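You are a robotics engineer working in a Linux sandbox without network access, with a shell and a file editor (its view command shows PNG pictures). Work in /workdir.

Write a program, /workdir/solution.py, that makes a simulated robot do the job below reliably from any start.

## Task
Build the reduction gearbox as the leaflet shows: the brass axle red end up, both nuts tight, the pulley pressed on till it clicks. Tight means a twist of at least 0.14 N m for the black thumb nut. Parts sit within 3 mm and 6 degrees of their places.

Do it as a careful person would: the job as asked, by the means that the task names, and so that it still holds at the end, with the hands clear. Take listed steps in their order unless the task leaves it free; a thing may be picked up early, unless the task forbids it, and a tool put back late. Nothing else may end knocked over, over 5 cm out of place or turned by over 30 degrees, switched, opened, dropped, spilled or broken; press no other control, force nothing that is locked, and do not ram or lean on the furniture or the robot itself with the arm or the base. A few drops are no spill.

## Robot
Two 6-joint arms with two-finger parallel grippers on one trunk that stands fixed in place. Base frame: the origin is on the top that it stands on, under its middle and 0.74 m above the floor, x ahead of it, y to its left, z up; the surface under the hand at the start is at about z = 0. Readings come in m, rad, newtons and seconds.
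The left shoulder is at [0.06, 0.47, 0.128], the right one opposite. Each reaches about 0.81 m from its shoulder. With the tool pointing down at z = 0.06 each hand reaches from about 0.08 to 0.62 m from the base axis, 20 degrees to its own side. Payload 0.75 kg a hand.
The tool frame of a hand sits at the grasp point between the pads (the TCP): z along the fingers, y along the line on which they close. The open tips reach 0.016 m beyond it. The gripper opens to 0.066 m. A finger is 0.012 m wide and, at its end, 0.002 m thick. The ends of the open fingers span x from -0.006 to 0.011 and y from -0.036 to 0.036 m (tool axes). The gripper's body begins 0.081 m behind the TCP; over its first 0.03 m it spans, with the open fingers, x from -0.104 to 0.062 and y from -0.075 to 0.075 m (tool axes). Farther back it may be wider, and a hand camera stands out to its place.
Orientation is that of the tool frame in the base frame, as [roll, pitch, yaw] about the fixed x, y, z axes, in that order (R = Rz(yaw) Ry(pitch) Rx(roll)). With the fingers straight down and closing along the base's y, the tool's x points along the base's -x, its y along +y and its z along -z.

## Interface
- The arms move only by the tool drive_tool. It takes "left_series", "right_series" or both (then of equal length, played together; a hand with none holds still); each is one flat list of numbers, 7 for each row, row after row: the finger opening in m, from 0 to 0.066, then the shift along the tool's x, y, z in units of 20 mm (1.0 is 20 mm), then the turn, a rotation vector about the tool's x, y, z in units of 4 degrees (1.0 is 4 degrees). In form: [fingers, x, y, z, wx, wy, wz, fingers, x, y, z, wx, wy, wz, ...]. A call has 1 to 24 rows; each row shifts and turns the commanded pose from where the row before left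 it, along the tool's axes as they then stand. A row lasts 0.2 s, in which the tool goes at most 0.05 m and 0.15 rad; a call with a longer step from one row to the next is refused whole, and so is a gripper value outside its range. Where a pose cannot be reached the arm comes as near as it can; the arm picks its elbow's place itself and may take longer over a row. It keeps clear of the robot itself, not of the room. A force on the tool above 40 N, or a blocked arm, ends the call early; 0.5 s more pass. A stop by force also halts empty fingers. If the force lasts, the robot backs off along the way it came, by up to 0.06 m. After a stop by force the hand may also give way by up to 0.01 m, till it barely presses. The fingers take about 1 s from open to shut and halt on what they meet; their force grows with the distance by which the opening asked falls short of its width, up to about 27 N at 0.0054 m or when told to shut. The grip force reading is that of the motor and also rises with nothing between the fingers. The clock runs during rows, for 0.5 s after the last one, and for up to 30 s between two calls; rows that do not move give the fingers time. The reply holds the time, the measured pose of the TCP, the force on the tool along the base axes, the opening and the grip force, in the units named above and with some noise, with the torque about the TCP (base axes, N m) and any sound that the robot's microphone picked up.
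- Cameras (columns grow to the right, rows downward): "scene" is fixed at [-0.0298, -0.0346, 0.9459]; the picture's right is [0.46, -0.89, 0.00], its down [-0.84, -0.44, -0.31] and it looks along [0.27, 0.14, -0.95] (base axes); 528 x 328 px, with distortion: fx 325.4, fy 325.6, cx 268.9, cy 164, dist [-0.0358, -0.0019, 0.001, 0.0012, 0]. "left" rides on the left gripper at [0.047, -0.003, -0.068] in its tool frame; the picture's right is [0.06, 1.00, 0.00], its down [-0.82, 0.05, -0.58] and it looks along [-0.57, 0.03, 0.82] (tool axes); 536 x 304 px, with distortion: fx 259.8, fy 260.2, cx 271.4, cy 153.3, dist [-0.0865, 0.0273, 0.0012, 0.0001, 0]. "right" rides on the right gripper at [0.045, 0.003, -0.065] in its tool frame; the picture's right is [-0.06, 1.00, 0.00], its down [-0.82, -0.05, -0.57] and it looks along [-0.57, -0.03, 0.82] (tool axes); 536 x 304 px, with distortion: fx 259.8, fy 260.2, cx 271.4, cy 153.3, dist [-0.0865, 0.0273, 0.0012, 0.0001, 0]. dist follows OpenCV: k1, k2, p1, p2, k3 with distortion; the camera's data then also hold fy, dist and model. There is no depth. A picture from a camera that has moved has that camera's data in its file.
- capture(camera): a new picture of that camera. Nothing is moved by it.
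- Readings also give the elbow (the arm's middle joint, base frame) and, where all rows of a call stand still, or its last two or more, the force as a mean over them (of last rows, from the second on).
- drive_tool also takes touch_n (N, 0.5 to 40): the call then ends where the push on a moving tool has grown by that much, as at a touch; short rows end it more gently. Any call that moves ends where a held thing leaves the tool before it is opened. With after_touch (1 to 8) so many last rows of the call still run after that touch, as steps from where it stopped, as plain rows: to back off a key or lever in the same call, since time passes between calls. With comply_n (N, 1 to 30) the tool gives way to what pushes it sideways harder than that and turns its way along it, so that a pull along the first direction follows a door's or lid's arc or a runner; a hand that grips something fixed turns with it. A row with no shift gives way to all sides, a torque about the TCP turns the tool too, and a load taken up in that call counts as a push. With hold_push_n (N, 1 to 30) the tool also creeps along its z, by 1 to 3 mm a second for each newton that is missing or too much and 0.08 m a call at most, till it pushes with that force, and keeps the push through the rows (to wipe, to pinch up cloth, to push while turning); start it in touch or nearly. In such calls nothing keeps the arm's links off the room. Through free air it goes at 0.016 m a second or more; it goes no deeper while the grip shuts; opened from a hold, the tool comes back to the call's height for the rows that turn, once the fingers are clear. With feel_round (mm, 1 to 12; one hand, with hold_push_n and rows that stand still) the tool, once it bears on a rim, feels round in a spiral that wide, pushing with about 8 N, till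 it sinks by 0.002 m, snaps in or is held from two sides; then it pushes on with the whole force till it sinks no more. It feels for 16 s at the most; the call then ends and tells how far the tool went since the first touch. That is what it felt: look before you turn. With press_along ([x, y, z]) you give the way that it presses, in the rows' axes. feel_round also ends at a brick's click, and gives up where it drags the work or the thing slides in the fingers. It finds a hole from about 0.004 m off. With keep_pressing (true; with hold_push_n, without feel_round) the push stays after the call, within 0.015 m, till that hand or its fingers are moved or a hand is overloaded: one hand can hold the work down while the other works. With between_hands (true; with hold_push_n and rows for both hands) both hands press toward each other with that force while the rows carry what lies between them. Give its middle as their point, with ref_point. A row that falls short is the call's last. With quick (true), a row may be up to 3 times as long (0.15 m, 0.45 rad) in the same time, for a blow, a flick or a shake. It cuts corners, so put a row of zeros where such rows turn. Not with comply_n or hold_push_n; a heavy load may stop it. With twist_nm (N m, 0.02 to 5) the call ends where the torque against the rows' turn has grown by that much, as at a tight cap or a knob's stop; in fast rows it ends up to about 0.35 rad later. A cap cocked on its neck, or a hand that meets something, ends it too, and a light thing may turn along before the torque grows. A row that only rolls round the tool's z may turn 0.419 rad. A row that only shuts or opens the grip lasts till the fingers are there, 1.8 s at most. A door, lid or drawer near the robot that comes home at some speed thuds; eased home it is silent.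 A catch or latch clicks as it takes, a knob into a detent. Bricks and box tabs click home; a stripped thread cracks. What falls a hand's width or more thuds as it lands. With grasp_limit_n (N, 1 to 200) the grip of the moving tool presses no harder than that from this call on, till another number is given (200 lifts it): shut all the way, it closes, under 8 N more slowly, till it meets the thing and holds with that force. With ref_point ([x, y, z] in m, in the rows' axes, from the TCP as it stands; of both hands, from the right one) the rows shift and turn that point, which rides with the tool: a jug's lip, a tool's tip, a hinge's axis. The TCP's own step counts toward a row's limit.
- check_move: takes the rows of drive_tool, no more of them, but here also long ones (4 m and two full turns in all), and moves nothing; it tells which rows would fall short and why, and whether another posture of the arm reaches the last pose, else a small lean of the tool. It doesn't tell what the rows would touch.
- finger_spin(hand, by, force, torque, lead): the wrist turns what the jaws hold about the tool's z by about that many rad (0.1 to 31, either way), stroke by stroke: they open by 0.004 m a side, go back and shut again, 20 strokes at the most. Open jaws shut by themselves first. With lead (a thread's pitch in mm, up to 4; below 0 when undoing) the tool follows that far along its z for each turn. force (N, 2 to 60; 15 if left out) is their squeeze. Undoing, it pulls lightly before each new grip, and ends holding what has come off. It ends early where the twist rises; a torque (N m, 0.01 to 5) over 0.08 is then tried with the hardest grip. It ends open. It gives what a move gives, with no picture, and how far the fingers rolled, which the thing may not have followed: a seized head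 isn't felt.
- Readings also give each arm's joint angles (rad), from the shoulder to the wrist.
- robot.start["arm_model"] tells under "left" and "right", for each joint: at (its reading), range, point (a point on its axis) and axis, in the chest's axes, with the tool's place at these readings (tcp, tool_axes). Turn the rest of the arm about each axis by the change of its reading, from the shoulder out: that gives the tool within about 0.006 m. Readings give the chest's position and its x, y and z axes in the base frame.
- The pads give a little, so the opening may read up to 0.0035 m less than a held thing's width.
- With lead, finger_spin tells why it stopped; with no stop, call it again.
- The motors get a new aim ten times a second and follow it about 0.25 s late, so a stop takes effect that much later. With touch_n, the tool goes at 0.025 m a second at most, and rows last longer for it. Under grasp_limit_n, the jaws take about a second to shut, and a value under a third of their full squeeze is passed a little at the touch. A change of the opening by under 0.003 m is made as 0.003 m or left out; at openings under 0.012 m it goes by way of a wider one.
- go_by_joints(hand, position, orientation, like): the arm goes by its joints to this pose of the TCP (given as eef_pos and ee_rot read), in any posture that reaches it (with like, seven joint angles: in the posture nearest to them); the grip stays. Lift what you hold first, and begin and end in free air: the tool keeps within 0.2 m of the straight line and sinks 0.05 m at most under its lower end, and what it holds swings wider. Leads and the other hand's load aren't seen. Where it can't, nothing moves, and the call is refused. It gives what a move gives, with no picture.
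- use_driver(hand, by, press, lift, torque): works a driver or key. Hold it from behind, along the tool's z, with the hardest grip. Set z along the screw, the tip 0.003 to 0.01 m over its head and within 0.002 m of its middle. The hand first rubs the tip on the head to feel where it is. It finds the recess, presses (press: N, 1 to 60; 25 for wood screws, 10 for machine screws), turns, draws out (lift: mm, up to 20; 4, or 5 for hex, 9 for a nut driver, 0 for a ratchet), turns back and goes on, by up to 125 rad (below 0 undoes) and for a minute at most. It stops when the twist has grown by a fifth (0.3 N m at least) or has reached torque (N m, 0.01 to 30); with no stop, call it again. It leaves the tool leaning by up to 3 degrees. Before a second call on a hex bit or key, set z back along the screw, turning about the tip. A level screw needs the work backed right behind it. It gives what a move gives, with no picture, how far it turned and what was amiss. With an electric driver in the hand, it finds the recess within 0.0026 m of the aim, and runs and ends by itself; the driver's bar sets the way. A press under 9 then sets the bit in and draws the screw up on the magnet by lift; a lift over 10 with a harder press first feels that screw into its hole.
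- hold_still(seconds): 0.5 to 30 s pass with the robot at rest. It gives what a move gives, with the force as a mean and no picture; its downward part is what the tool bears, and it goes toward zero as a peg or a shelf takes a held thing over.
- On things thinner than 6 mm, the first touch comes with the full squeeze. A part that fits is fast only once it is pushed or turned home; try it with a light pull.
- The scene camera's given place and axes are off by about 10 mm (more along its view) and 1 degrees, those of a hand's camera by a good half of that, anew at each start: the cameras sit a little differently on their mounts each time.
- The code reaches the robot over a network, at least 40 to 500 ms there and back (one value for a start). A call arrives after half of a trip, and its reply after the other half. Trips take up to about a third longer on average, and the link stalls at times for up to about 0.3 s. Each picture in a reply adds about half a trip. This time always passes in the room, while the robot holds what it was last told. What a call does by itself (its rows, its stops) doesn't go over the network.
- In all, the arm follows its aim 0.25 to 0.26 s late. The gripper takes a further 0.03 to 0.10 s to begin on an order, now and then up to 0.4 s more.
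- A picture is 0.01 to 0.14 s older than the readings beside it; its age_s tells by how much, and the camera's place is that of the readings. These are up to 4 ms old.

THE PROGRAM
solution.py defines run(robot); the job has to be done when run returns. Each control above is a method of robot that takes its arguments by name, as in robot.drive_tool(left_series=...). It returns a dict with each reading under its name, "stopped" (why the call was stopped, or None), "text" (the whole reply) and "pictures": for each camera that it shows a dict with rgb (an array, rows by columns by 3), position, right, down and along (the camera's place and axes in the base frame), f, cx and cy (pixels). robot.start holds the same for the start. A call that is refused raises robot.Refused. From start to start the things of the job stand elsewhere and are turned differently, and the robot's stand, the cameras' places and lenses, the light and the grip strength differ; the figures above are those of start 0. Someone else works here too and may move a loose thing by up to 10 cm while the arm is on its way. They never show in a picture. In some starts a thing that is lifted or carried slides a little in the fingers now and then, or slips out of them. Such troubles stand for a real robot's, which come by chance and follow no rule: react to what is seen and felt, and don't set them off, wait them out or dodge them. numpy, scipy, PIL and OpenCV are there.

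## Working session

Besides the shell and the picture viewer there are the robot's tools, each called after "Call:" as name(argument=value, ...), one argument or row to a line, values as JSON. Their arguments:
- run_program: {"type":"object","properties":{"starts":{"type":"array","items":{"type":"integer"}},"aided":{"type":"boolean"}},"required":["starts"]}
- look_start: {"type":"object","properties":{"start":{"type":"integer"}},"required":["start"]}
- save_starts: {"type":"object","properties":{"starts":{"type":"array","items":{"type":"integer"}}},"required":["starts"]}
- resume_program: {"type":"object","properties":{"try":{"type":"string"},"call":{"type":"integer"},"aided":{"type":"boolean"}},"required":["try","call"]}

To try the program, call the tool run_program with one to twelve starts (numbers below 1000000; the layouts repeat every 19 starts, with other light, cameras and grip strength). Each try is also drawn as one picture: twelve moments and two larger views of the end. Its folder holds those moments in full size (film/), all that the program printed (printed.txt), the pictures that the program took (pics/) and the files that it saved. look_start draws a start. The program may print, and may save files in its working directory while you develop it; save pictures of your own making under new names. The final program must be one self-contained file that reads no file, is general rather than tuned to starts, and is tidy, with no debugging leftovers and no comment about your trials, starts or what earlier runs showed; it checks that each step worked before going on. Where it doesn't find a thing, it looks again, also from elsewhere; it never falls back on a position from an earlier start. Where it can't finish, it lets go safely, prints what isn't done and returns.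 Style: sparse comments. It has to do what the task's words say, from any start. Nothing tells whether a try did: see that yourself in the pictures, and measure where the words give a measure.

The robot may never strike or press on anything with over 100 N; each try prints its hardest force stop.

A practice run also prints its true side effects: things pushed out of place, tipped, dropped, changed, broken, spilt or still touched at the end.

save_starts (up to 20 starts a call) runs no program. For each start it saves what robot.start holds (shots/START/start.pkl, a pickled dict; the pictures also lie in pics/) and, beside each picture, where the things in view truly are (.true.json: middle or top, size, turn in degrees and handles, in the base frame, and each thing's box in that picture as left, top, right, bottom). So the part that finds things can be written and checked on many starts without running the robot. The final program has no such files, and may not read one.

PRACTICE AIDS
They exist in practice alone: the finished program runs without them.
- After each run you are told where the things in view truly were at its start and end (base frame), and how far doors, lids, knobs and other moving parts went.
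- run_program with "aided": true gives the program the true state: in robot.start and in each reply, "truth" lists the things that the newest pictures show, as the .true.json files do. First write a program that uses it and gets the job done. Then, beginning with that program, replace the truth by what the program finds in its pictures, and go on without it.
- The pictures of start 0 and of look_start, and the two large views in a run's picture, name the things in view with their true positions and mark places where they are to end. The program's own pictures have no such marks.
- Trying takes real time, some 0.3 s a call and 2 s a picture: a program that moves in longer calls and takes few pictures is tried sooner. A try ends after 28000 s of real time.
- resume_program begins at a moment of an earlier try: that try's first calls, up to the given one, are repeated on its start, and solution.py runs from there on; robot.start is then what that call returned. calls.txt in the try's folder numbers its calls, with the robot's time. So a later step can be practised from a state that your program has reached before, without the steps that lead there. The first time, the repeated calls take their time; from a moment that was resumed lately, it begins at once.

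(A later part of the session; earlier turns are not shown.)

View /tmp/s0.png

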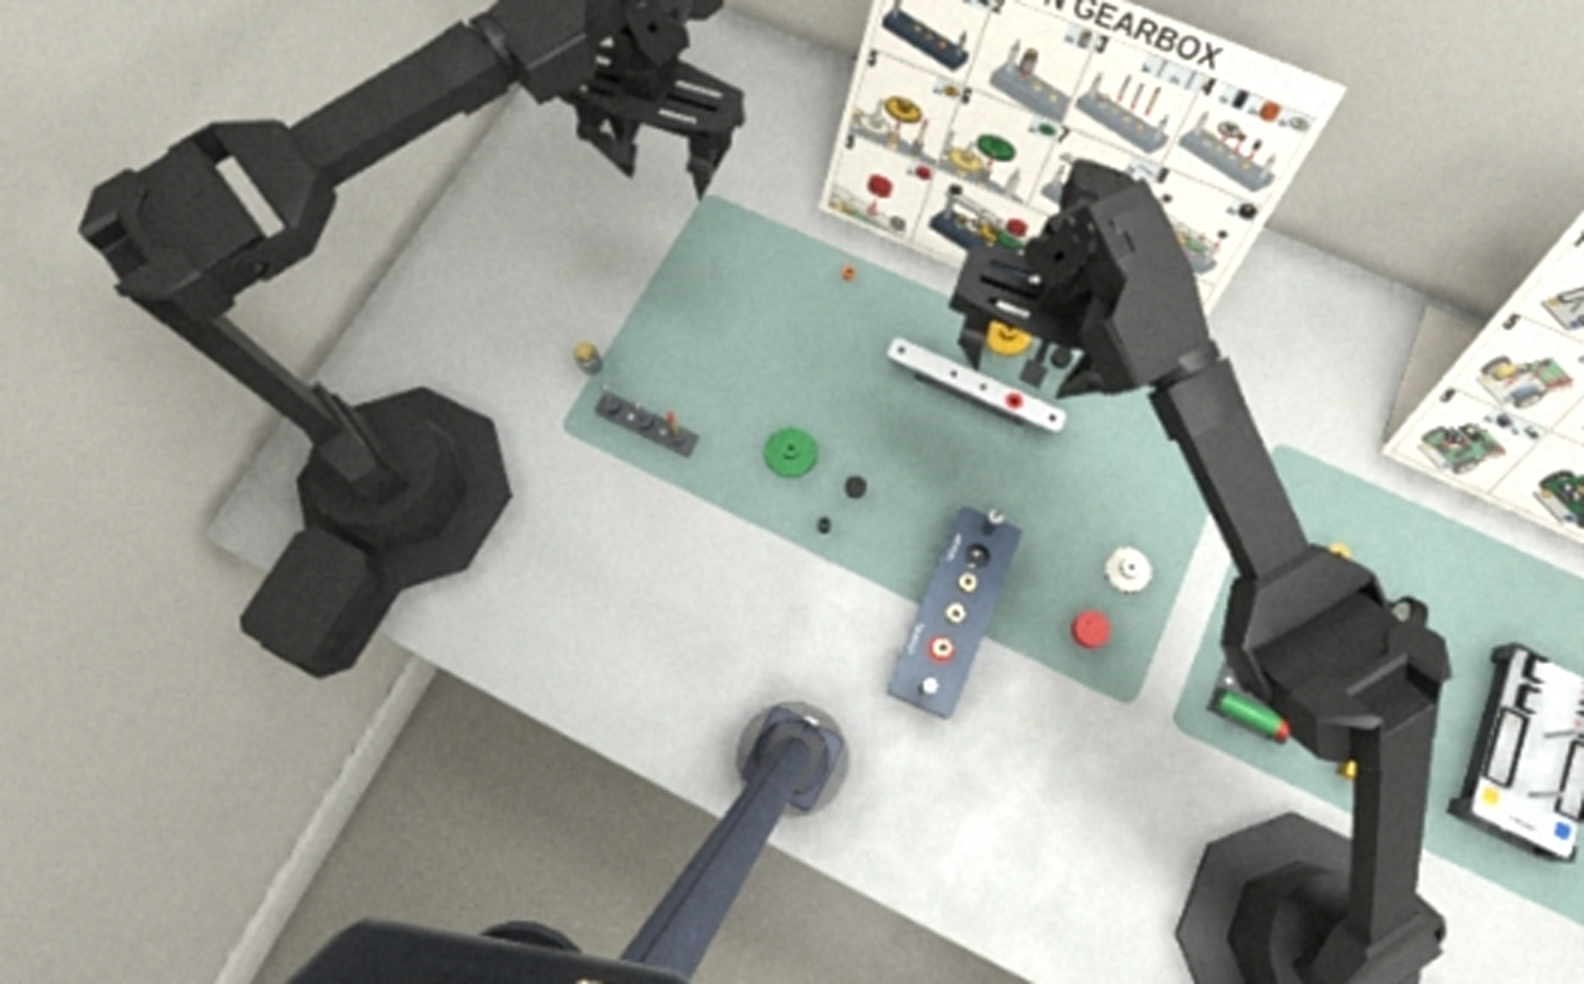

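View /tmp/m0.png

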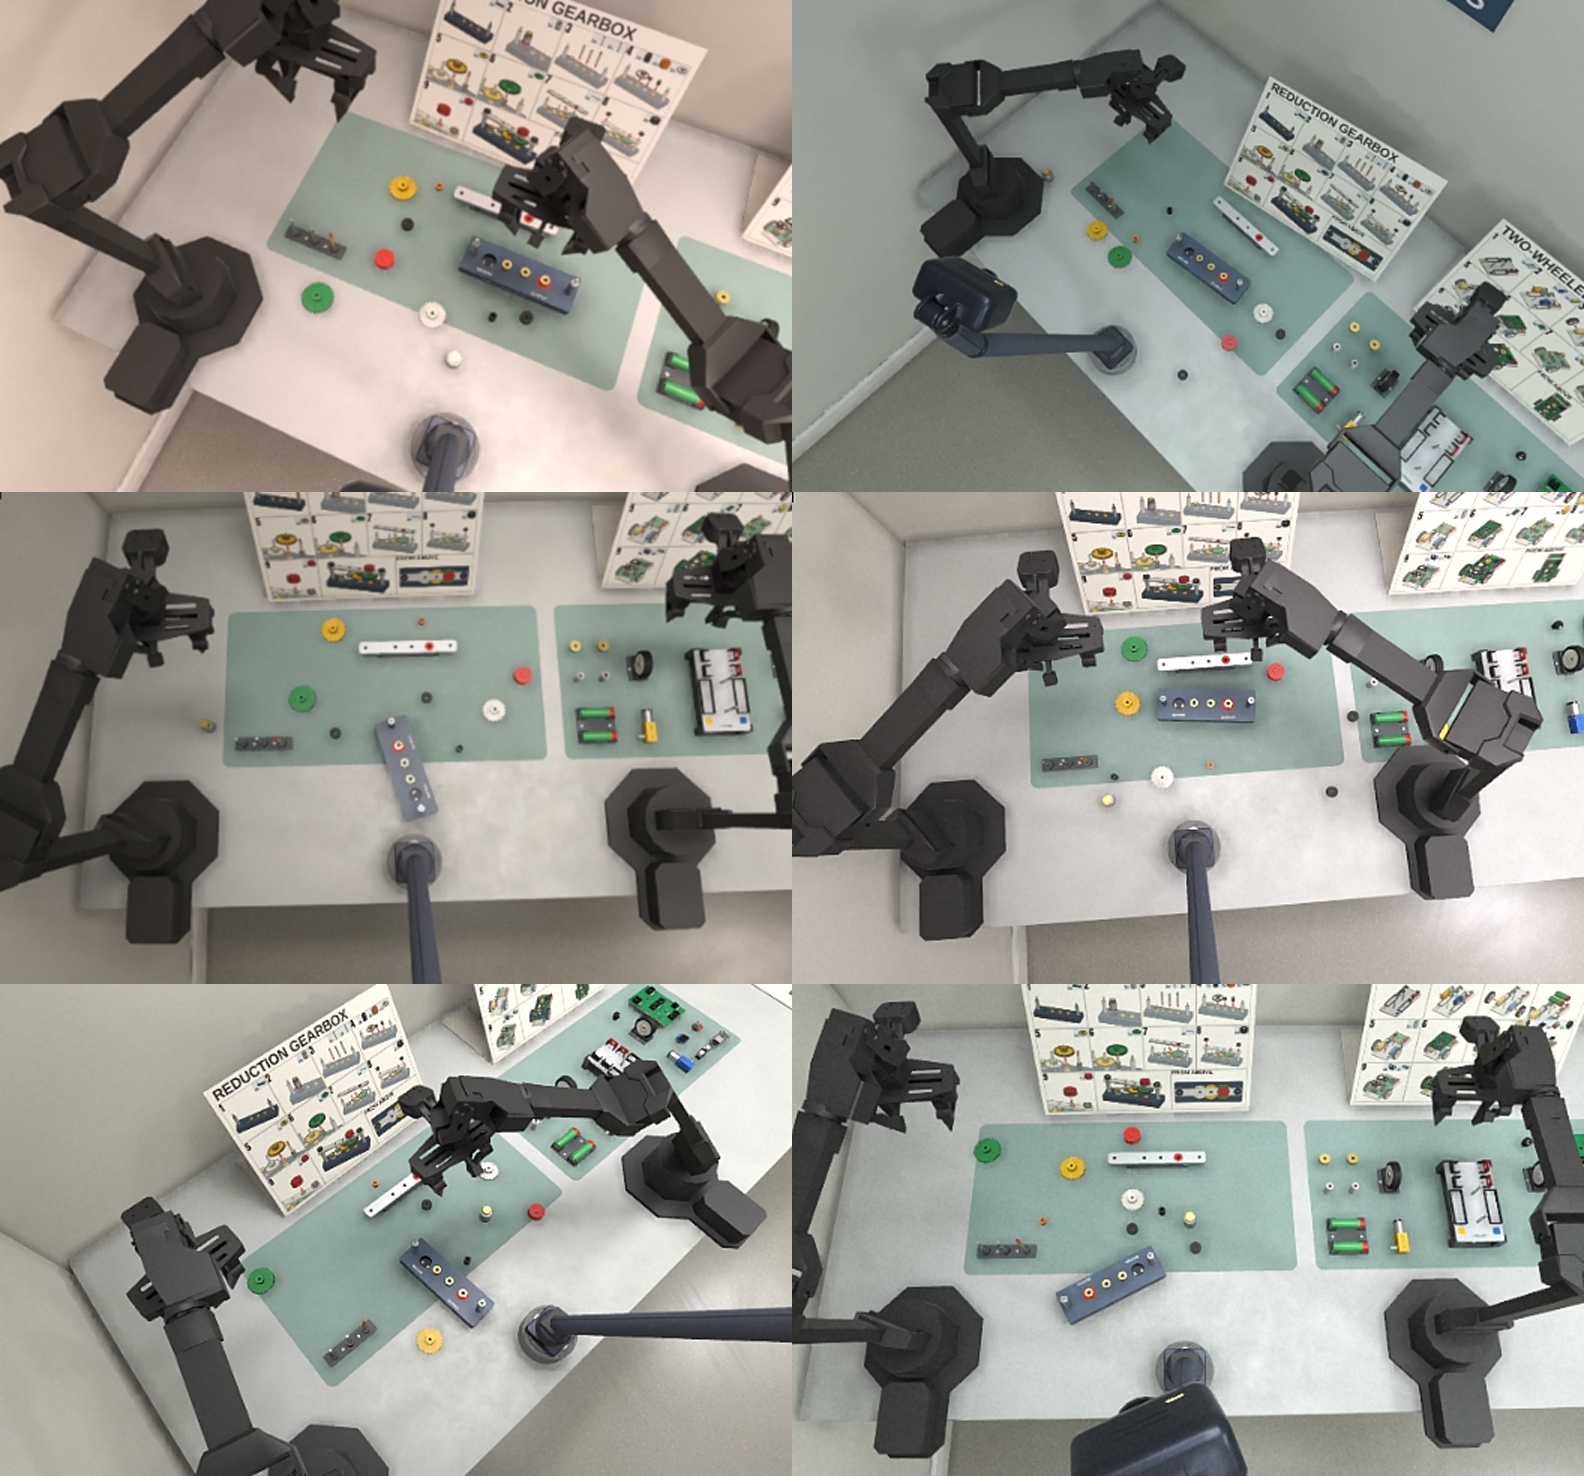

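View /tmp/m1.png

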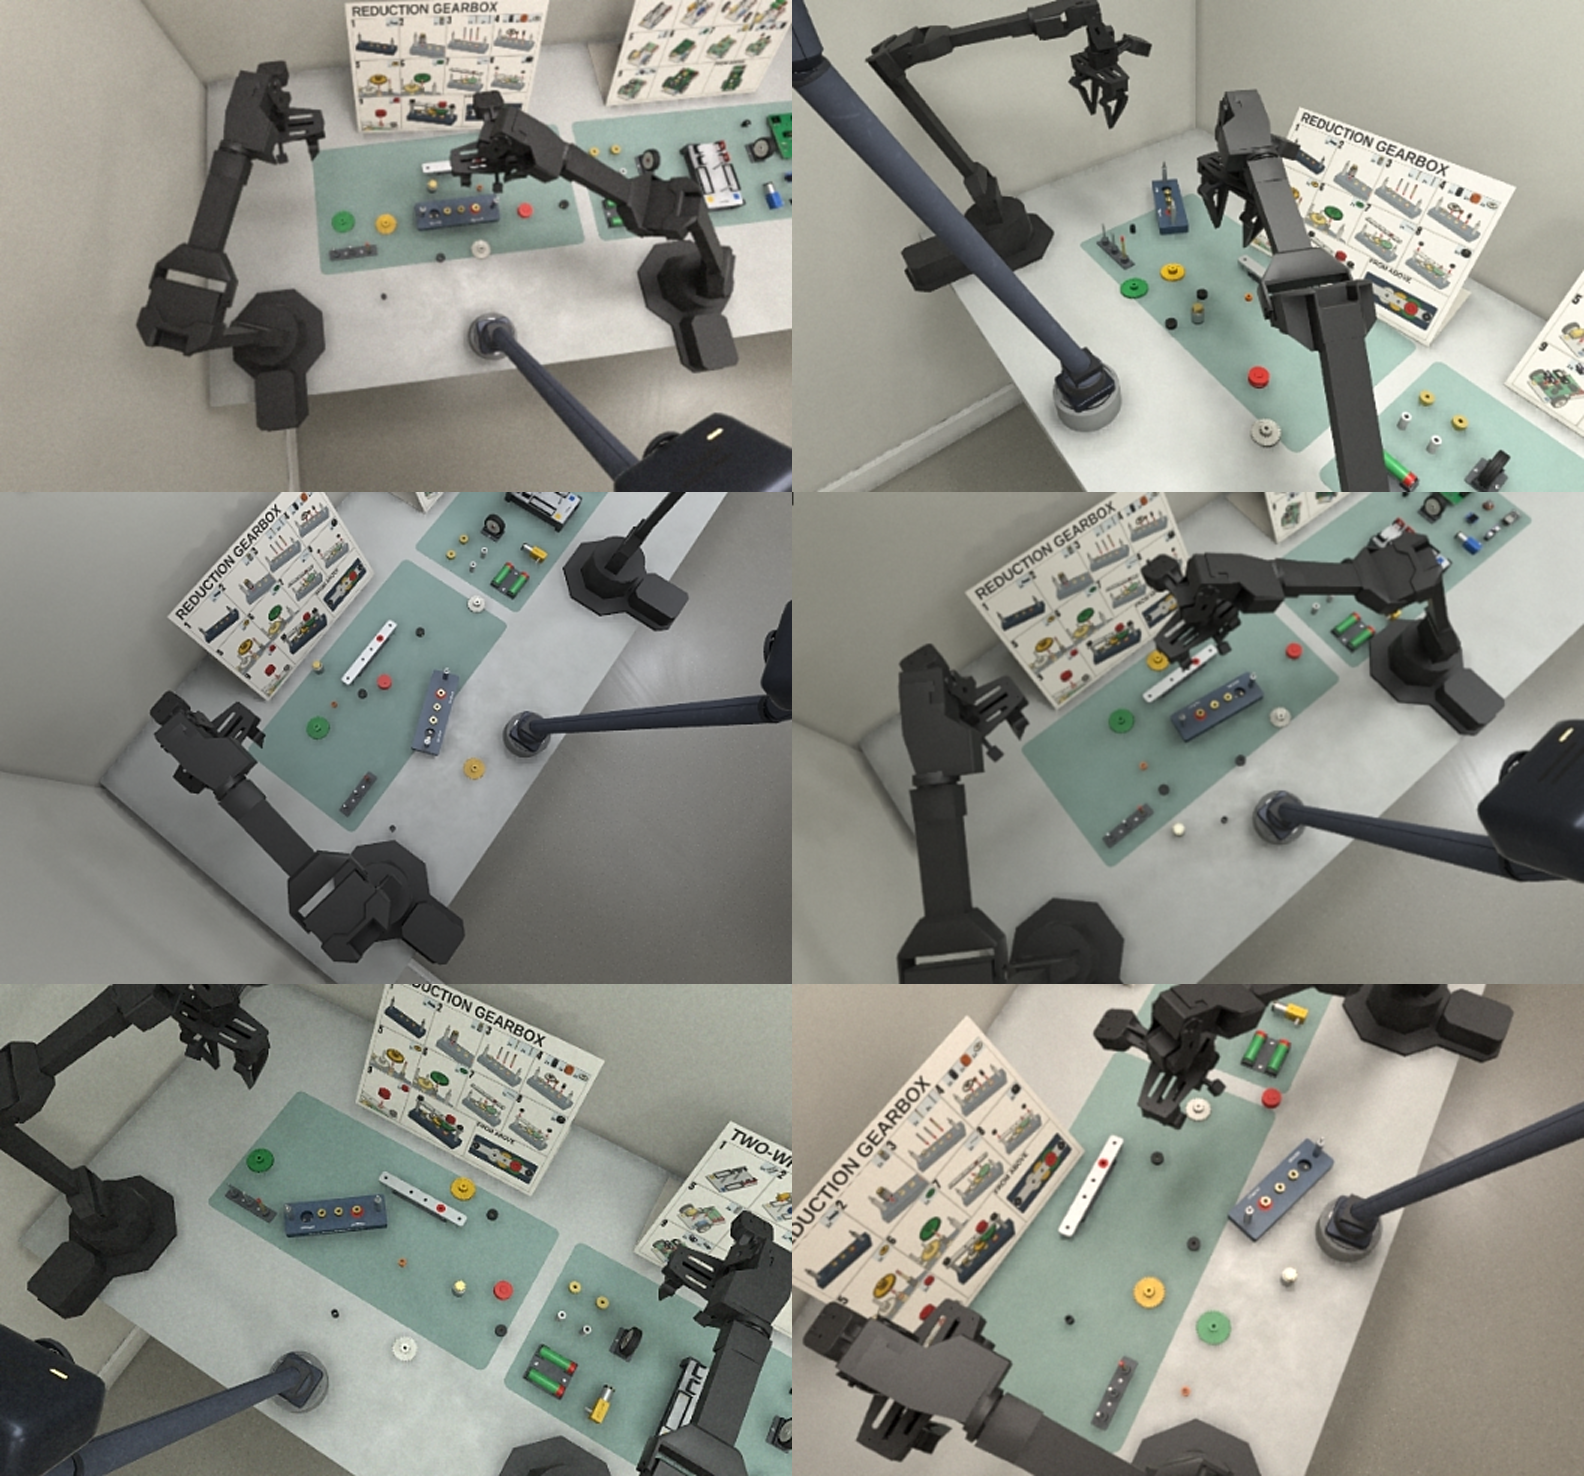

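View /tmp/m2.png

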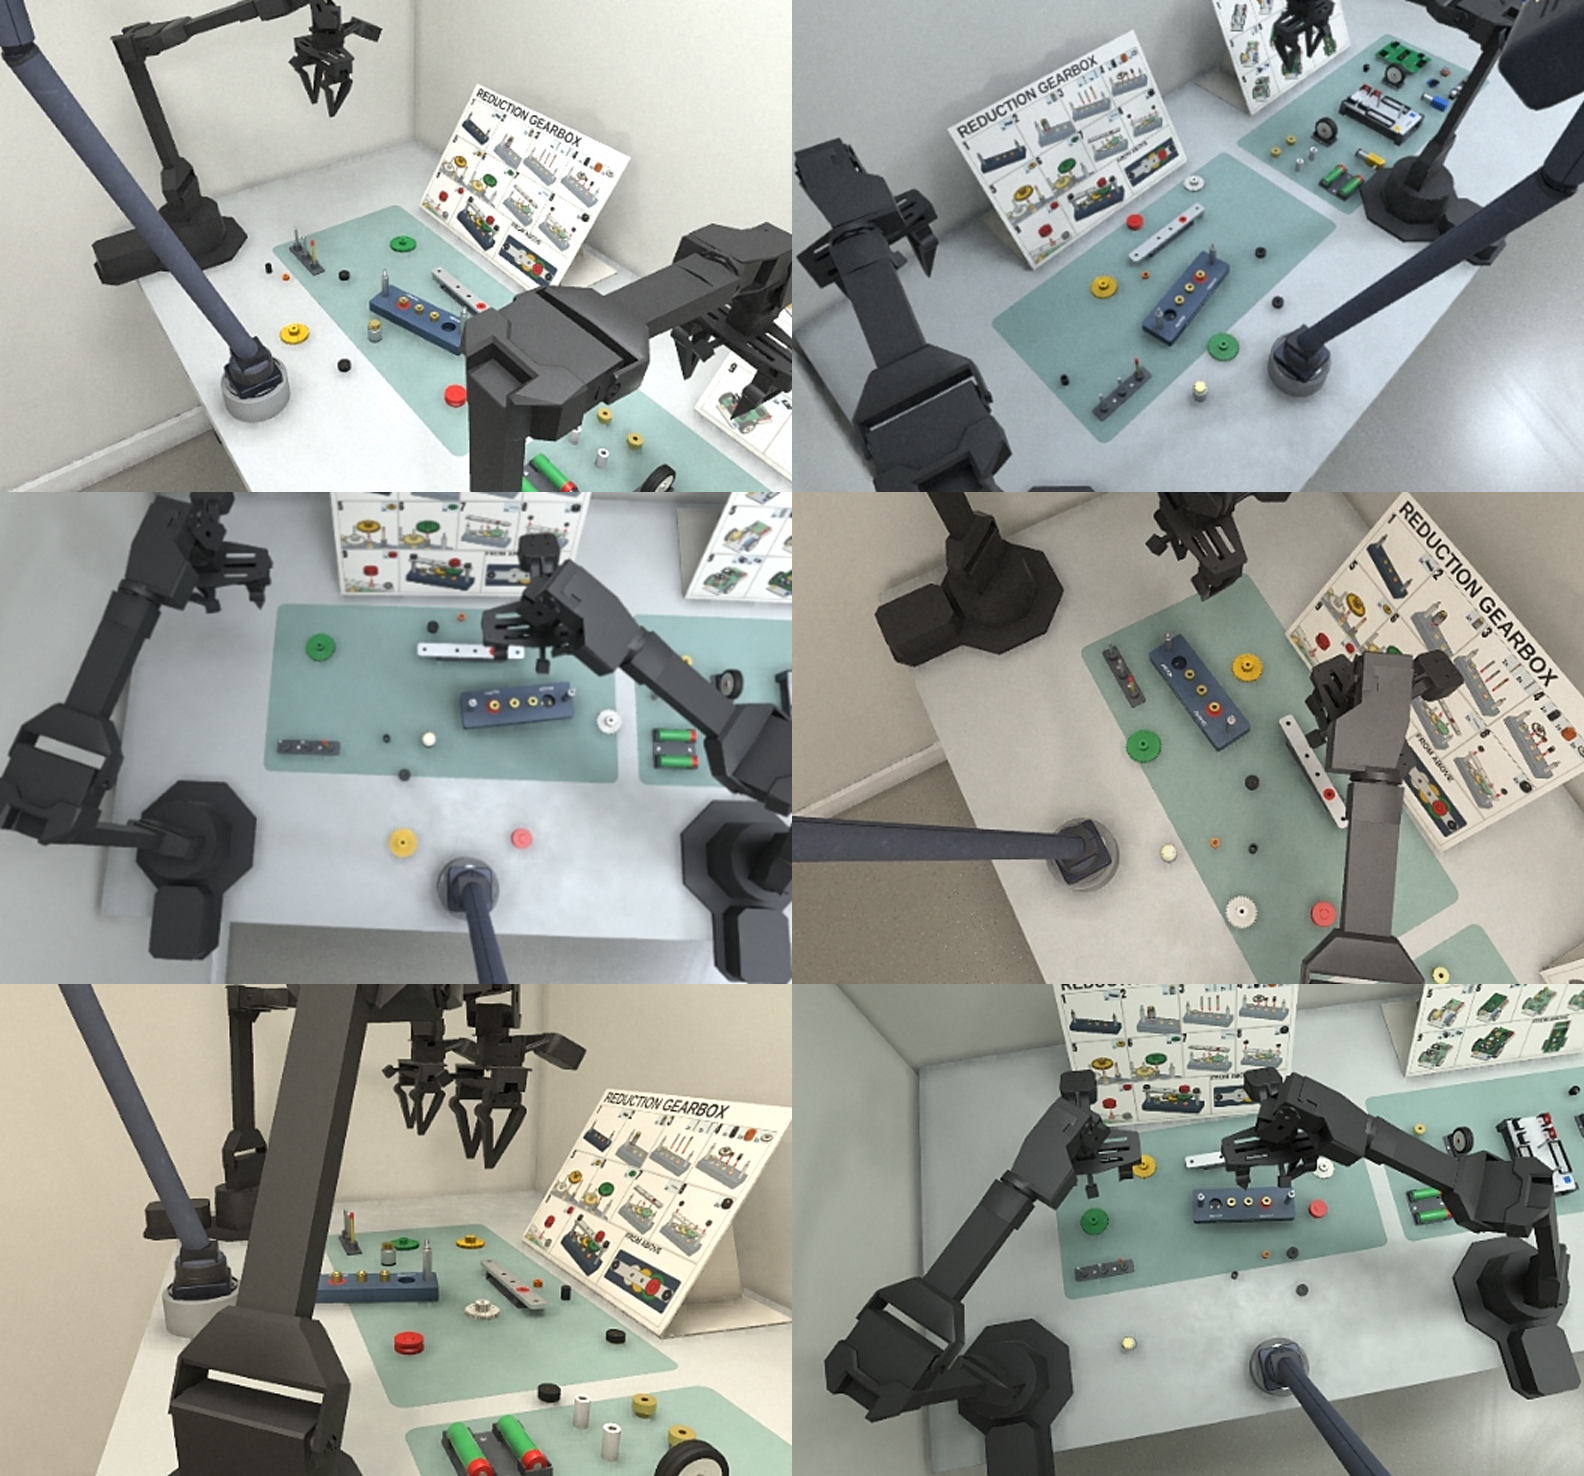

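```bash
cd /workdir; cat > /tmp/a.py <<'E'
import json,glob,pickle
short={'black thumb nut':'nut','bridge plate':'br','gearbox bed':'bed','green nylon gear':'G','yellow nylon gear':'Y','white nylon gear':'W','long collar':'LC','short collar':'SC','output pulley':'P','pinion motor':'M','long output axle':'LA','short steel axle':'SA'}
for s in range(19):
    allt={}
    for c in ['scene','left','right']:
        for t in json.load(open(f'shots/{s}/pics/000_{c}.true.json'))['things']:
            allt[(t['name'],tuple(t['centre']))]=t
    o=[]
    for k in sorted(allt):
        t=allt[k]
        if t['name'] in short:
            o.append('%s(%d,%d%s%s)'%(short[t['name']],t['centre'][0]*1000,t['centre'][1]*1000,(',%d'%t['yaw']) if short[t['name']] in('bed','br') else '', (' tilt%d'%t['tilt']) if t['tilt'] else ''))
    d=pickle.load(open(f'shots/{s}/start.pkl','rb'))
    print(s,' '.join(o))
    p=d['pictures']
    print('    sh',d['arm_model']['left']['point'][1],d['arm_model']['right']['point'][1],d['chest position'],'L',d['left_eef_pos'],'R',d['right_eef_pos'],p['scene']['rgb'].shape[:2],p['scene']['f'],p['left']['rgb'].shape[:2],p['left']['f'],p['left']['model'])
E
python3 /tmp/a.py
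```

```text
0 nut(263,63) nut(488,-68) br(415,0,-90) bed(193,-76,-177) G(268,138) P(235,-200) M(263,371) SC(479,175) W(307,-212) Y(489,-7)
    sh [0.06, 0.47, 0.0] [0.06, -0.47, 0.0] [0.0001, -0.0, 0.1279] L [0.3853, 0.317, 0.2172] R [0.3499, -0.0335, 0.2167] (328, 528) 325.4 (304, 536) 259.8 radial
1 nut(246,-47) nut(323,200) br(415,50,-90) bed(311,-11,-91) G(140,285) LC(224,4) LA(230,297) P(247,210) M(131,37) SC(417,178) SA(230,373) W(189,97) Y(389,237)
    sh [0.06, 0.47, 0.0] [0.06, -0.47, 0.0] [-0.0001, 0.0001, 0.1281] L [0.2841, 0.3079, 0.3484] R [0.2875, -0.0087, 0.2143] (328, 528) 387.5 (304, 536) 259.8 radial
2 nut(71,-141) nut(285,-229) br(415,0,-90) bed(281,-11,-83) G(159,154) LC(320,154) P(191,-163) M(177,426) W(293,-170) Y(166,239)
    sh [0.06, 0.47, 0.0] [0.06, -0.47, 0.0] [0.0, 0.0, 0.1282] L [0.3369, 0.248, 0.2442] R [0.3951, -0.4691, 0.2376] (328, 528) 431.7 (304, 536) 259.8 radial
3 nut(246,146) nut(313,-34) br(415,0,-90) bed(175,11,17) G(318,211) P(354,-226) M(266,392) SC(473,-29) W(285,-165) Y(459,149)
    sh [0.06, 0.47, 0.0] [0.06, -0.47, 0.0] [-0.0001, -0.0001, 0.1278] L [0.3193, 0.3392, 0.3069] R [0.3946, -0.4691, 0.2017] (328, 528) 369.1 (304, 536) 259.8 radial
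4 nut(84,-279) nut(232,-340) br(365,-50,-90) bed(275,-46,-96) G(407,93) P(335,-193) M(101,159) W(138,53) Y(292,112)
    sh [0.06, 0.47, 0.0] [0.06, -0.47, 0.0] [-0.0002, -0.0001, 0.1279] L [0.3052, 0.1789, 0.2623] R [0.334, -0.1123, 0.215] (328, 528) 326.1 (304, 536) 259.8 radial
5 nut(353,-16) br(415,0,-90) bed(200,70,-175) G(443,345) LC(206,7) P(192,-179) M(255,-92) SC(464,33) W(330,-175) Y(136,169)
    sh [0.06, 0.47, 0.0] [0.06, -0.47, 0.0] [0.0, 0.0002, 0.1279] L [0.3587, 0.4134, 0.2491] R [0.2867, -0.0012, 0.2141] (328, 528) 336.6 (304, 536) 259.8 radial
6 nut(230,-23) nut(270,97) br(415,50,-90) bed(160,133,117) G(444,393) LC(305,40) P(470,101) M(283,-13) W(331,97) Y(401,218)
    sh [0.06, 0.47, 0.0] [0.06, -0.47, 0.0] [0.0001, 0.0001, 0.128] L [0.3249, 0.369, 0.3274] R [0.395, -0.4704, 0.2021] (328, 528) 395.2 (304, 536) 259.8 radial
7 nut(191,84) nut(285,-231) br(415,0,-90) bed(295,30,-90) G(308,302) P(281,-134) M(365,80) SC(353,-36) W(200,-13) Y(289,201)
    sh [0.06, 0.47, 0.0] [0.06, -0.47, 0.0] [-0.0001, 0.0002, 0.1281] L [0.3665, 0.3573, 0.2522] R [0.2876, -0.0002, 0.2127] (328, 528) 282.1 (304, 536) 259.8 radial
8 nut(198,48) nut(289,70) br(415,0,-90) bed(417,343,-120) G(201,170) LC(302,324) LA(230,247) P(237,-135) M(245,30) SC(355,10) SA(230,285) W(177,-211) Y(287,159)
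    sh [0.06, 0.47, 0.0] [0.06, -0.47, 0.0] [-0.0, -0.0002, 0.1279] L [0.2914, 0.3853, 0.2612] R [0.2876, 0.0008, 0.2137] (328, 528) 345.4 (304, 536) 259.8 radial
9 nut(349,-67) nut(366,142) br(415,50,-90) bed(199,77,-69) G(401,270) P(342,87) M(491,154) SC(405,202) W(281,-212) Y(51,131)
    sh [0.06, 0.47, 0.0] [0.06, -0.47, 0.0] [0.0, -0.0001, 0.1281] L [0.387, 0.4086, 0.2768] R [0.3946, -0.4687, 0.2019] (328, 528) 304.5 (304, 536) 259.8 radial
10 nut(137,-22) nut(190,136) br(365,-50,-90) bed(256,-61,82) G(365,113) P(250,-279) M(107,164) SC(256,138) W(155,-149) Y(426,-35)
    sh [0.06, 0.47, 0.0] [0.06, -0.47, 0.0] [0.0, 0.0, 0.1279] L [0.3281, 0.3088, 0.3097] R [0.2844, -0.0441, 0.2572] (328, 528) 325.1 (304, 536) 259.8 radial
11 nut(267,-255) nut(461,-133) br(415,0,-90) bed(296,124,-52) G(319,328) LC(135,18) LA(230,247) P(336,-223) M(294,-152) SC(285,-35) W(148,-124) Y(482,-56)
    sh [0.06, 0.47, 0.0] [0.06, -0.47, 0.0] [-0.0002, -0.0, 0.128] L [0.3131, 0.2794, 0.3396] R [0.3947, -0.4698, 0.2019] (328, 528) 381.5 (304, 536) 259.8 radial
12 nut(218,122) nut(338,8) br(415,100,-90) bed(125,-25,69) G(134,232) LC(343,316) P(206,-181) M(58,112) SC(133,339) W(315,-109) Y(249,224)
    sh [0.06, 0.47, 0.0] [0.06, -0.47, 0.0] [-0.0, -0.0003, 0.1281] L [0.3377, 0.4658, 0.2976] R [0.2876, 0.0032, 0.2143] (328, 528) 431.7 (304, 536) 259.8 radial
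13 nut(143,-22) nut(263,188) br(415,0,-90) bed(313,-4,108) G(422,217) LC(150,291) LA(230,247) P(253,-175) M(223,11) SA(230,285) SA(230,323) W(483,-210) Y(111,96)
    sh [0.06, 0.47, 0.0] [0.06, -0.47, 0.0] [-0.0001, 0.0, 0.1282] L [0.2998, 0.2929, 0.3201] R [0.3946, -0.47, 0.2024] (328, 528) 419.0 (304, 536) 259.8 radial
14 nut(106,-78) nut(203,-144) br(365,-50,-90) bed(232,30,-80) G(118,56) LC(263,289) LA(180,197) P(436,-26) M(86,148) SC(325,48) SA(180,235) SA(180,273) W(428,-190) Y(362,120)
    sh [0.06, 0.47, 0.0] [0.06, -0.47, 0.0] [-0.0, -0.0002, 0.1279] L [0.3827, 0.3989, 0.2929] R [0.3943, -0.469, 0.2021] (328, 528) 379.1 (304, 536) 259.8 radial
15 nut(186,112) nut(462,70) br(415,0,-90) bed(317,-83,98) G(418,277) LC(250,146) P(84,-93) M(248,72) SC(485,17) W(295,-249) Y(70,110)
    sh [0.06, 0.47, 0.0] [0.06, -0.47, 0.0] [-0.0001, 0.0, 0.128] L [0.4115, 0.3682, 0.2168] R [0.3452, -0.0644, 0.2141] (328, 528) 363.1 (304, 536) 259.8 radial
16 nut(272,-19) nut(343,-202) br(363,-50,-92) bed(271,149,-84) G(154,113) LC(222,-107) LA(180,197) P(263,-236) M(110,-55) SC(178,-72) SA(180,235) SA(180,273) W(162,-177) Y(363,152)
    sh [0.06, 0.47, 0.0] [0.06, -0.47, 0.0] [-0.0, -0.0, 0.128] L [0.2935, 0.1985, 0.2738] R [0.3442, -0.0746, 0.2148] (328, 528) 431.7 (304, 536) 259.8 radial
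17 nut(337,-286) nut(469,-187) br(415,0,-90) bed(216,38,167) G(321,256) LC(477,-47) LA(230,247) P(232,-141) M(274,166) SC(461,9) SA(230,285) SA(230,323) W(349,-66) Y(436,230)
    sh [0.06, 0.47, 0.0] [0.06, -0.47, 0.0] [0.0001, 0.0001, 0.1283] L [0.342, 0.2403, 0.2171] R [0.3425, -0.0806, 0.2149] (328, 528) 431.7 (304, 536) 259.8 radial
18 nut(128,-76) nut(201,-74) br(415,0,-90) bed(310,0,-98) G(330,292) LA(230,247) P(279,-143) M(86,256) W(362,-174) Y(427,180)
    sh [0.06, 0.47, 0.0] [0.06, -0.47, 0.0] [-0.0001, 0.0001, 0.128] L [0.3319, 0.2543, 0.2168] R [0.2872, -0.0031, 0.2155] (328, 528) 341.0 (304, 536) 259.8 radial
```

```bash
cd /workdir; cat > solution.py <<'E'
import numpy as np, time, pickle
from scipy.spatial.transform import Rotation as Rot
def pose(r,h):
    return np.array(r[h+'_eef_pos']), Rot.from_euler('xyz',r[h+'_ee_rot']).as_matrix()
def rows(p0,R0,p1,R1,g,step=0.03,ang=0.12):
    rv=Rot.from_matrix(R0.T@R1).as_rotvec()
    n=int(max(1,np.ceil(np.linalg.norm(p1-p0)/step),np.ceil(np.linalg.norm(rv)/ang)))
    out=[];R=R0
    for i in range(n):
        out+= [g]+list(R.T@(p1-p0)/n/0.02)+list(rv/n/np.radians(4))
        R=R@Rot.from_rotvec(rv/n).as_matrix()
    return [float(x) for x in out]
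DOWN=np.diag([-1.,1,-1])
def run(robot):
    r=robot.start
    print([a for a in dir(robot) if not a.startswith('_')])
    def go(h,p,R,g=0.066):
        nonlocal r
        p0,R0=pose(r,h)
        t=time.time()
        r=robot.drive_tool(**{h+'_series':rows(p0,R0,np.array(p),R,g)})
        p1,R1=pose(r,h)
        print('go',p,'err',np.round((p1-p)*1000,1),np.round(np.degrees(Rot.from_matrix(R1@R.T).as_rotvec()),2),list(r.get('pictures',{})),time.time()-t)
        print(r['text'])
    Rp=Rot.from_euler('y',-20,degrees=True).as_matrix()@DOWN
    for y in (0.13,0.03,-0.07):
        for x,z in ((0.52,0.21),(0.47,0.13)):
            go('right',[x,y,z],Rp)
            c=robot.capture(camera='right')
            print(c.keys(), c['text'])
E
```

```text
(no output)
```

Call:
run_program(
  starts=[0],
  aided=true,
)

```text
start 0: the program ran to its end; ended at 8 s after 12 calls; force stops 0; side effects: none; picture: runs/002_start0/film.png
truly, at the start (base frame, m): gearbox bed middle [0.193, -0.076, 0.041], turned -177.0 degrees; pinion motor middle [0.263, 0.371, 0.018], turned -79.0 degrees; short collar middle [0.479, 0.175, 0.005], turned -52.0 degrees; white nylon gear middle [0.307, -0.212, 0.008], turned 140.0 degrees; yellow nylon gear middle [0.489, -0.007, 0.008], turned 86.0 degrees; green nylon gear middle [0.268, 0.138, 0.007], turned 87.0 degrees; bridge plate middle [0.415, 0.0, 0.015], turned -90.0 degrees; black thumb nut middle [0.488, -0.068, 0.006], turned 140.0 degrees; black thumb nut middle [0.263, 0.063, 0.006], turned -143.0 degrees; output pulley middle [0.235, -0.2, 0.007], turned 14.0 degrees; leaflet middle [0.634, 0.03, 0.133], turned -90.0 degrees; brass thumb nut middle [0.41, -0.334, 0.008], turned -90.0 degrees; long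 battery cell middle [0.227, -0.365, 0.012], turned -90.0 degrees; brass thumb nut middle [0.41, -0.39, 0.008], turned -90.0 degrees
truly, at the end (base frame, m): gearbox bed middle [0.193, -0.076, 0.041], turned -177.0 degrees; pinion motor middle [0.263, 0.371, 0.018], turned -79.0 degrees; short collar middle [0.479, 0.175, 0.005], turned -52.0 degrees; white nylon gear middle [0.307, -0.212, 0.008], turned 140.0 degrees; yellow nylon gear middle [0.489, -0.007, 0.008], turned 86.0 degrees; green nylon gear middle [0.268, 0.138, 0.007], turned 87.0 degrees; bridge plate middle [0.415, 0.0, 0.015], turned -90.0 degrees; black thumb nut middle [0.488, -0.068, 0.006], turned 140.0 degrees; black thumb nut middle [0.263, 0.063, 0.006], turned -143.0 degrees; output pulley middle [0.235, -0.2, 0.007], turned 14.0 degrees; leaflet middle [0.634, 0.03, 0.133], turned -90.0 degrees; tall spacer middle [0.345, -0.335, 0.014], turned -90.0 degrees; long battery cell middle [0.273, -0.365, 0.012], turned -90.0 degrees; long battery cell middle [0.227, -0.365, 0.012], turned -90.0 degrees
03]
right_finger_gap: 0.066
right_grip_force: 0.0
right_joint angles: [0.984, 0.878, 0.0, 0.22, -0.038, 2.03, 0.96]
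right_elbow: [0.2091, -0.2459, 0.274]
right hand out of reach, approached as far as the arm can: row 1 (row 1: the arm is stretched; short by 0.014 m and 0.035 rad)
right joints allow a turn about the tool's z of: [2.094, -4.014]
chest position: [0.0001, -0.0, 0.1279]
chest axes: [[1.0, 0.0, 0.0], [0.0, 1.0, 0.0], [0.0, 0.0, 1.0]]
dict_keys(['stopped', 'text', 'taken', 'truth', 'pictures']) taken
go [0.52, -0.07, 0.21] err [-123.3   33.9   -0.7] [-0.29 13.93  0.2 ] [] 0.5672879219055176
clock: 6.0
left_eef_pos: [0.3853, 0.3168, 0.2174]
left_ee_rot: [3.136, -0.019, 3.138]
left_wrist_force: [-1.1, -0.1, -0.2]
left_moment: [0.04, -0.03, 0.06]
left_finger_gap: 0.066
left_grip_force: 0.0
left_joint angles: [0.438, 0.014, 0.0, 1.59, 0.003, 1.559, 0.435]
left_elbow: [0.1181, 0.4429, 0.4269]
right_eef_pos: [0.3967, -0.0361, 0.2093]
right_ee_rot: [-3.137, 0.106, -3.137]
right_wrist_force: [0.4, -0.2, 0.0]
right_moment: [-0.04, 0.04, -0.02]
right_finger_gap: 0.066
right_grip_force: 0.1
right_joint angles: [0.942, 0.885, 0.0, 0.213, -0.096, 1.981, 0.895]
right_elbow: [0.219, -0.252, 0.2719]
right hand out of reach, approached as far as the arm can: row 2 (row 2: the arm is stretched; short by 0.019 m and 0.035 rad)
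right joints allow a turn about the tool's z of: [2.094, -3.84]
chest position: [0.0001, -0.0, 0.1279]
chest axes: [[1.0, 0.0, 0.0], [0.0, 1.0, 0.0], [0.0, 0.0, 1.0]]
dict_keys(['stopped', 'text', 'taken', 'truth', 'pictures']) taken
go [0.47, -0.07, 0.13] err [  0.2   3.7 -10.2] [-0.3   0.69  0.16] [] 0.7957220077514648
clock: 7.9
left_eef_pos: [0.3853, 0.3168, 0.2175]
left_ee_rot: [3.136, -0.019, 3.138]
left_wrist_force: [-0.5, -0.5, 0.0]
left_moment: [0.05, -0.07, 0.04]
left_finger_gap: 0.066
left_grip_force: 0.1
left_joint angles: [0.438, 0.014, 0.0, 1.59, 0.003, 1.559, 0.435]
left_elbow: [0.1181, 0.4429, 0.4269]
right_eef_pos: [0.4702, -0.0663, 0.1198]
right_ee_rot: [-3.136, 0.337, -3.137]
right_wrist_force: [4.5, 3.9, 1.1]
right_moment: [-0.01, 0.03, 0.02]
right_finger_gap: 0.066
right_grip_force: 0.1
right_joint angles: [0.866, 0.665, 0.0, 0.969, -0.267, 1.297, 0.906]
right_elbow: [0.2099, -0.2929, 0.327]
right joints allow a turn about the tool's z of: [2.094, -3.84]
chest position: [0.0001, -0.0, 0.1279]
chest axes: [[1.0, 0.0, 0.0], [0.0, 1.0, 0.0], [0.0, 0.0, 1.0]]
dict_keys(['stopped', 'text', 'taken', 'truth', 'pictures']) taken
```

```bash
cd /workdir; ls -R runs/002_start0; grep -v "^left\|^chest" runs/002_start0/printed.txt | cut -c1-400 | head -40; cat runs/002_start0/calls.txt | cut -c1-200
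```

```text
runs/002_start0:
calls.txt
film
film.png
pics
printed.txt
solution.py

runs/002_start0/film:
00_0s.png
01_0s.png
02_0s.png
03_6s.png
04_6s.png
05_6s.png
06_6s.png
07_6s.png
08_6s.png
09_8s.png
10_8s.png
11_8s.png

runs/002_start0/pics:
000_left.json
000_left.png
000_right.json
000_right.png
000_scene.json
000_scene.png
002_right.json
002_right.png
004_right.json
004_right.png
006_right.json
006_right.png
008_right.json
008_right.png
011_right.json
011_right.png
013_right.json
013_right.png
['Refused', 'start']
go [0.52, 0.13, 0.21] err [-165.1 -159.3    9.4] [-0.47 19.83  0.13] [] 0.5054137706756592
clock: 0.9
right_eef_pos: [0.3549, -0.0293, 0.2194]
right_ee_rot: [-3.134, 0.003, -3.138]
right_wrist_force: [-1.3, -1.9, -1.1]
right_moment: [0.04, 0.02, -0.06]
right_finger_gap: 0.066
right_grip_force: 0.1
right_joint angles: [0.984, 0.845, 0.0, 0.255, -0.007, 2.047, 0.977]
right_elbow: [0.2058, -0.2498, 0.2832]
right hand out of reach, approached as far as the arm can: row 1 (row 1: the arm is stretched; short by 0.022 m and 0.035 rad)
right joints allow a turn about the tool's z of: [2.094, -4.014]
dict_keys(['stopped', 'text', 'taken', 'truth', 'pictures']) taken
go [0.47, 0.13, 0.13] err [-115.  -159.    87.1] [-0.62 19.88 -0.02] [] 0.4895634651184082
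clock: 2.1
right_eef_pos: [0.355, -0.029, 0.2171]
right_ee_rot: [-3.131, 0.002, -3.14]
right_wrist_force: [0.0, -1.4, -0.6]
right_moment: [0.05, 0.0, -0.07]
right_finger_gap: 0.066
right_grip_force: 0.0
right_joint angles: [0.984, 0.855, 0.0, 0.241, -0.007, 2.054, 0.977]
right_elbow: [0.2068, -0.249, 0.2799]
right hand out of reach, approached as far as the arm can: row 1 (row 1: the arm is stretched; short by 0.028 m and 0.035 rad)
right joints allow a turn about the tool's z of: [2.094, -4.014]
dict_keys(['stopped', 'text', 'taken', 'truth', 'pictures']) taken
go [0.52, 0.03, 0.21] err [-163.7  -58.8    7.6] [-0.48 19.48 -0.12] [] 0.45514917373657227
clock: 3.4
right_eef_pos: [0.3563, -0.0288, 0.2176]
right_ee_rot: [-3.133, 0.009, 3.141]
right_wrist_force: [-1.0, -0.5, 0.8]
right_moment: [0.06, 0.01, -0.01]
right_finger_gap: 0.066
right_grip_force: 0.0
right_joint angles: [0.984, 0.864, 0.0, 0.222, -0.012, 2.059, 0.977]
right_elbow: [0.208, -0.2481, 0.2781]
right hand out of reach, approached as far as the arm can: row 1 (row 1: the arm is stretched; short by 0.027 m and 0.052 rad)
right joints allow a turn about the tool's z of: [2.094, -4.014]
dict_keys(['stopped', 'text', 'taken', 'truth', 'pictures']) taken
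1 0.9 s drive_tool
2 1.1 s capture
3 2.1 s drive_tool
4 2.3 s capture
5 3.4 s drive_tool
6 3.5 s capture
7 4.5 s drive_tool
8 4.8 s capture
9 6.0 s drive_tool
10 6.2 s capture
11 7.9 s drive_tool
12 8.2 s capture
```

View /workdir/runs/002_start0/film.png

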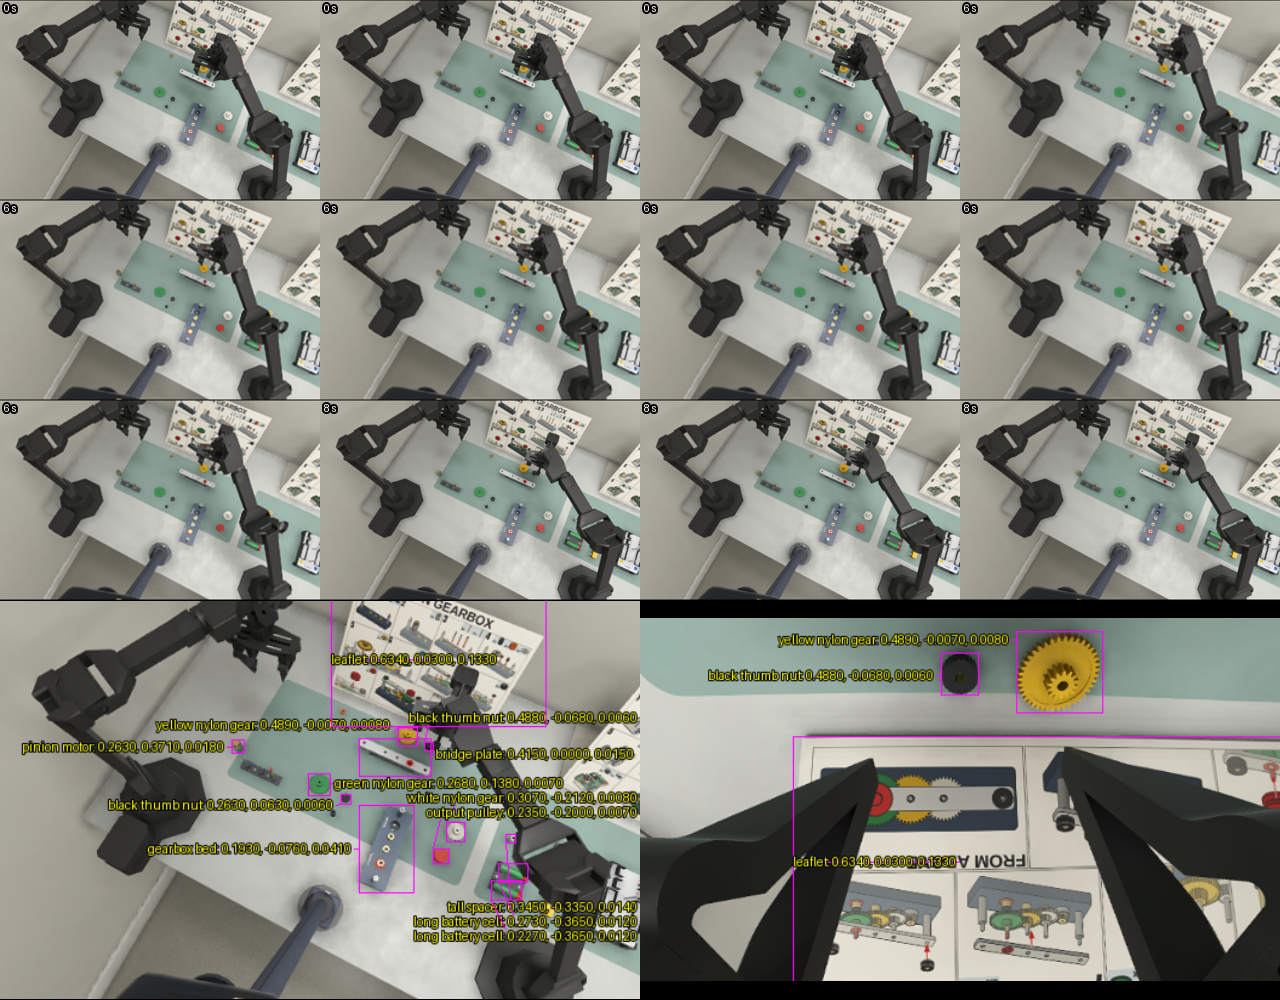

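```bash
mkdir -p /workdir/dev; cd /workdir; cat > dev/base0.py <<'E'
import numpy as np, time, pickle
from scipy.spatial.transform import Rotation as Rot
def pose(r,h):
    return np.array(r[h+'_eef_pos']), Rot.from_euler('xyz',r[h+'_ee_rot']).as_matrix()
def rows(p0,R0,p1,R1,g,step=0.03,ang=0.12):
    rv=Rot.from_matrix(R0.T@R1).as_rotvec()
    n=int(max(1,np.ceil(np.linalg.norm(p1-p0)/step),np.ceil(np.linalg.norm(rv)/ang)))
    out=[];R=R0
    for i in range(n):
        out+= [g]+list(R.T@(p1-p0)/n/0.02)+list(rv/n/np.radians(4))
        R=R@Rot.from_rotvec(rv/n).as_matrix()
    return [float(x) for x in out]
DOWN=np.diag([-1.,1,-1])
def Rz(a): return Rot.from_euler('z',a,degrees=True).as_matrix()
def Ry(a): return Rot.from_euler('y',a,degrees=True).as_matrix()
def Rx(a): return Rot.from_euler('x',a,degrees=True).as_matrix()
class S: pass
def go(robot,h,p,R,g=0.066,**k):
    p0,R0=pose(S.r,h)
    p=np.array(p)
    rr=rows(p0,R0,p,R,g)
    for i in range(0,len(rr),168):
        S.r=r=robot.drive_tool(**{h+'_series':rr[i:i+168]},**k)
    p1,R1=pose(r,h)
    print('go',h,p,'err',np.round((p1-p)*1000,1),np.round(np.degrees(Rot.from_matrix(R1@R.T).as_rotvec()),2),r['stopped'],[l for l in r['text'].split('\n') if 'reach' in l],r[h+'_wrist_force'])
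E
cat dev/base0.py > solution.py; cat >> solution.py <<'E'
def run(robot):
    S.r=robot.start
    go(robot,'right',[0.3,-0.4,0.2],DOWN)
    Rp=Rz(0)@Ry(-42)@DOWN
    for y,x,z in ((0.19,0.55,0.16),(0.19,0.60,0.24),(0.1,0.60,0.24),(0.1,0.55,0.16),(0.0,0.54,0.16),(0.0,0.58,0.23)):
        a=0 if y>0.05 else -15
        go(robot,'left',[x,y,z],Rz(a)@Rp)
        robot.capture(camera='left')
    go(robot,'left',[0.56,0.02,0.23],Rz(-35)@Rp)
    robot.capture(camera='left')
    go(robot,'left',[0.50,0.03,0.10],Rz(-20)@Rp)
    robot.capture(camera='left')
    go(robot,'left',[0.50,0.15,0.10],Rz(0)@Rp)
    robot.capture(camera='left')
    go(robot,'left',[0.23,0.285,0.12],Ry(10)@DOWN)
    robot.capture(camera='left')
    go(robot,'left',[0.23,0.285,0.10],Ry(-20)@DOWN)
    robot.capture(camera='left')
    go(robot,'right',[0.19,-0.07,0.12],Rz(90)@DOWN)
    robot.capture(camera='right')
    go(robot,'right',[0.19,-0.09,0.09],Rz(90)@Ry(-25)@DOWN)
    robot.capture(camera='right')
E
```

```text
(no output)
```

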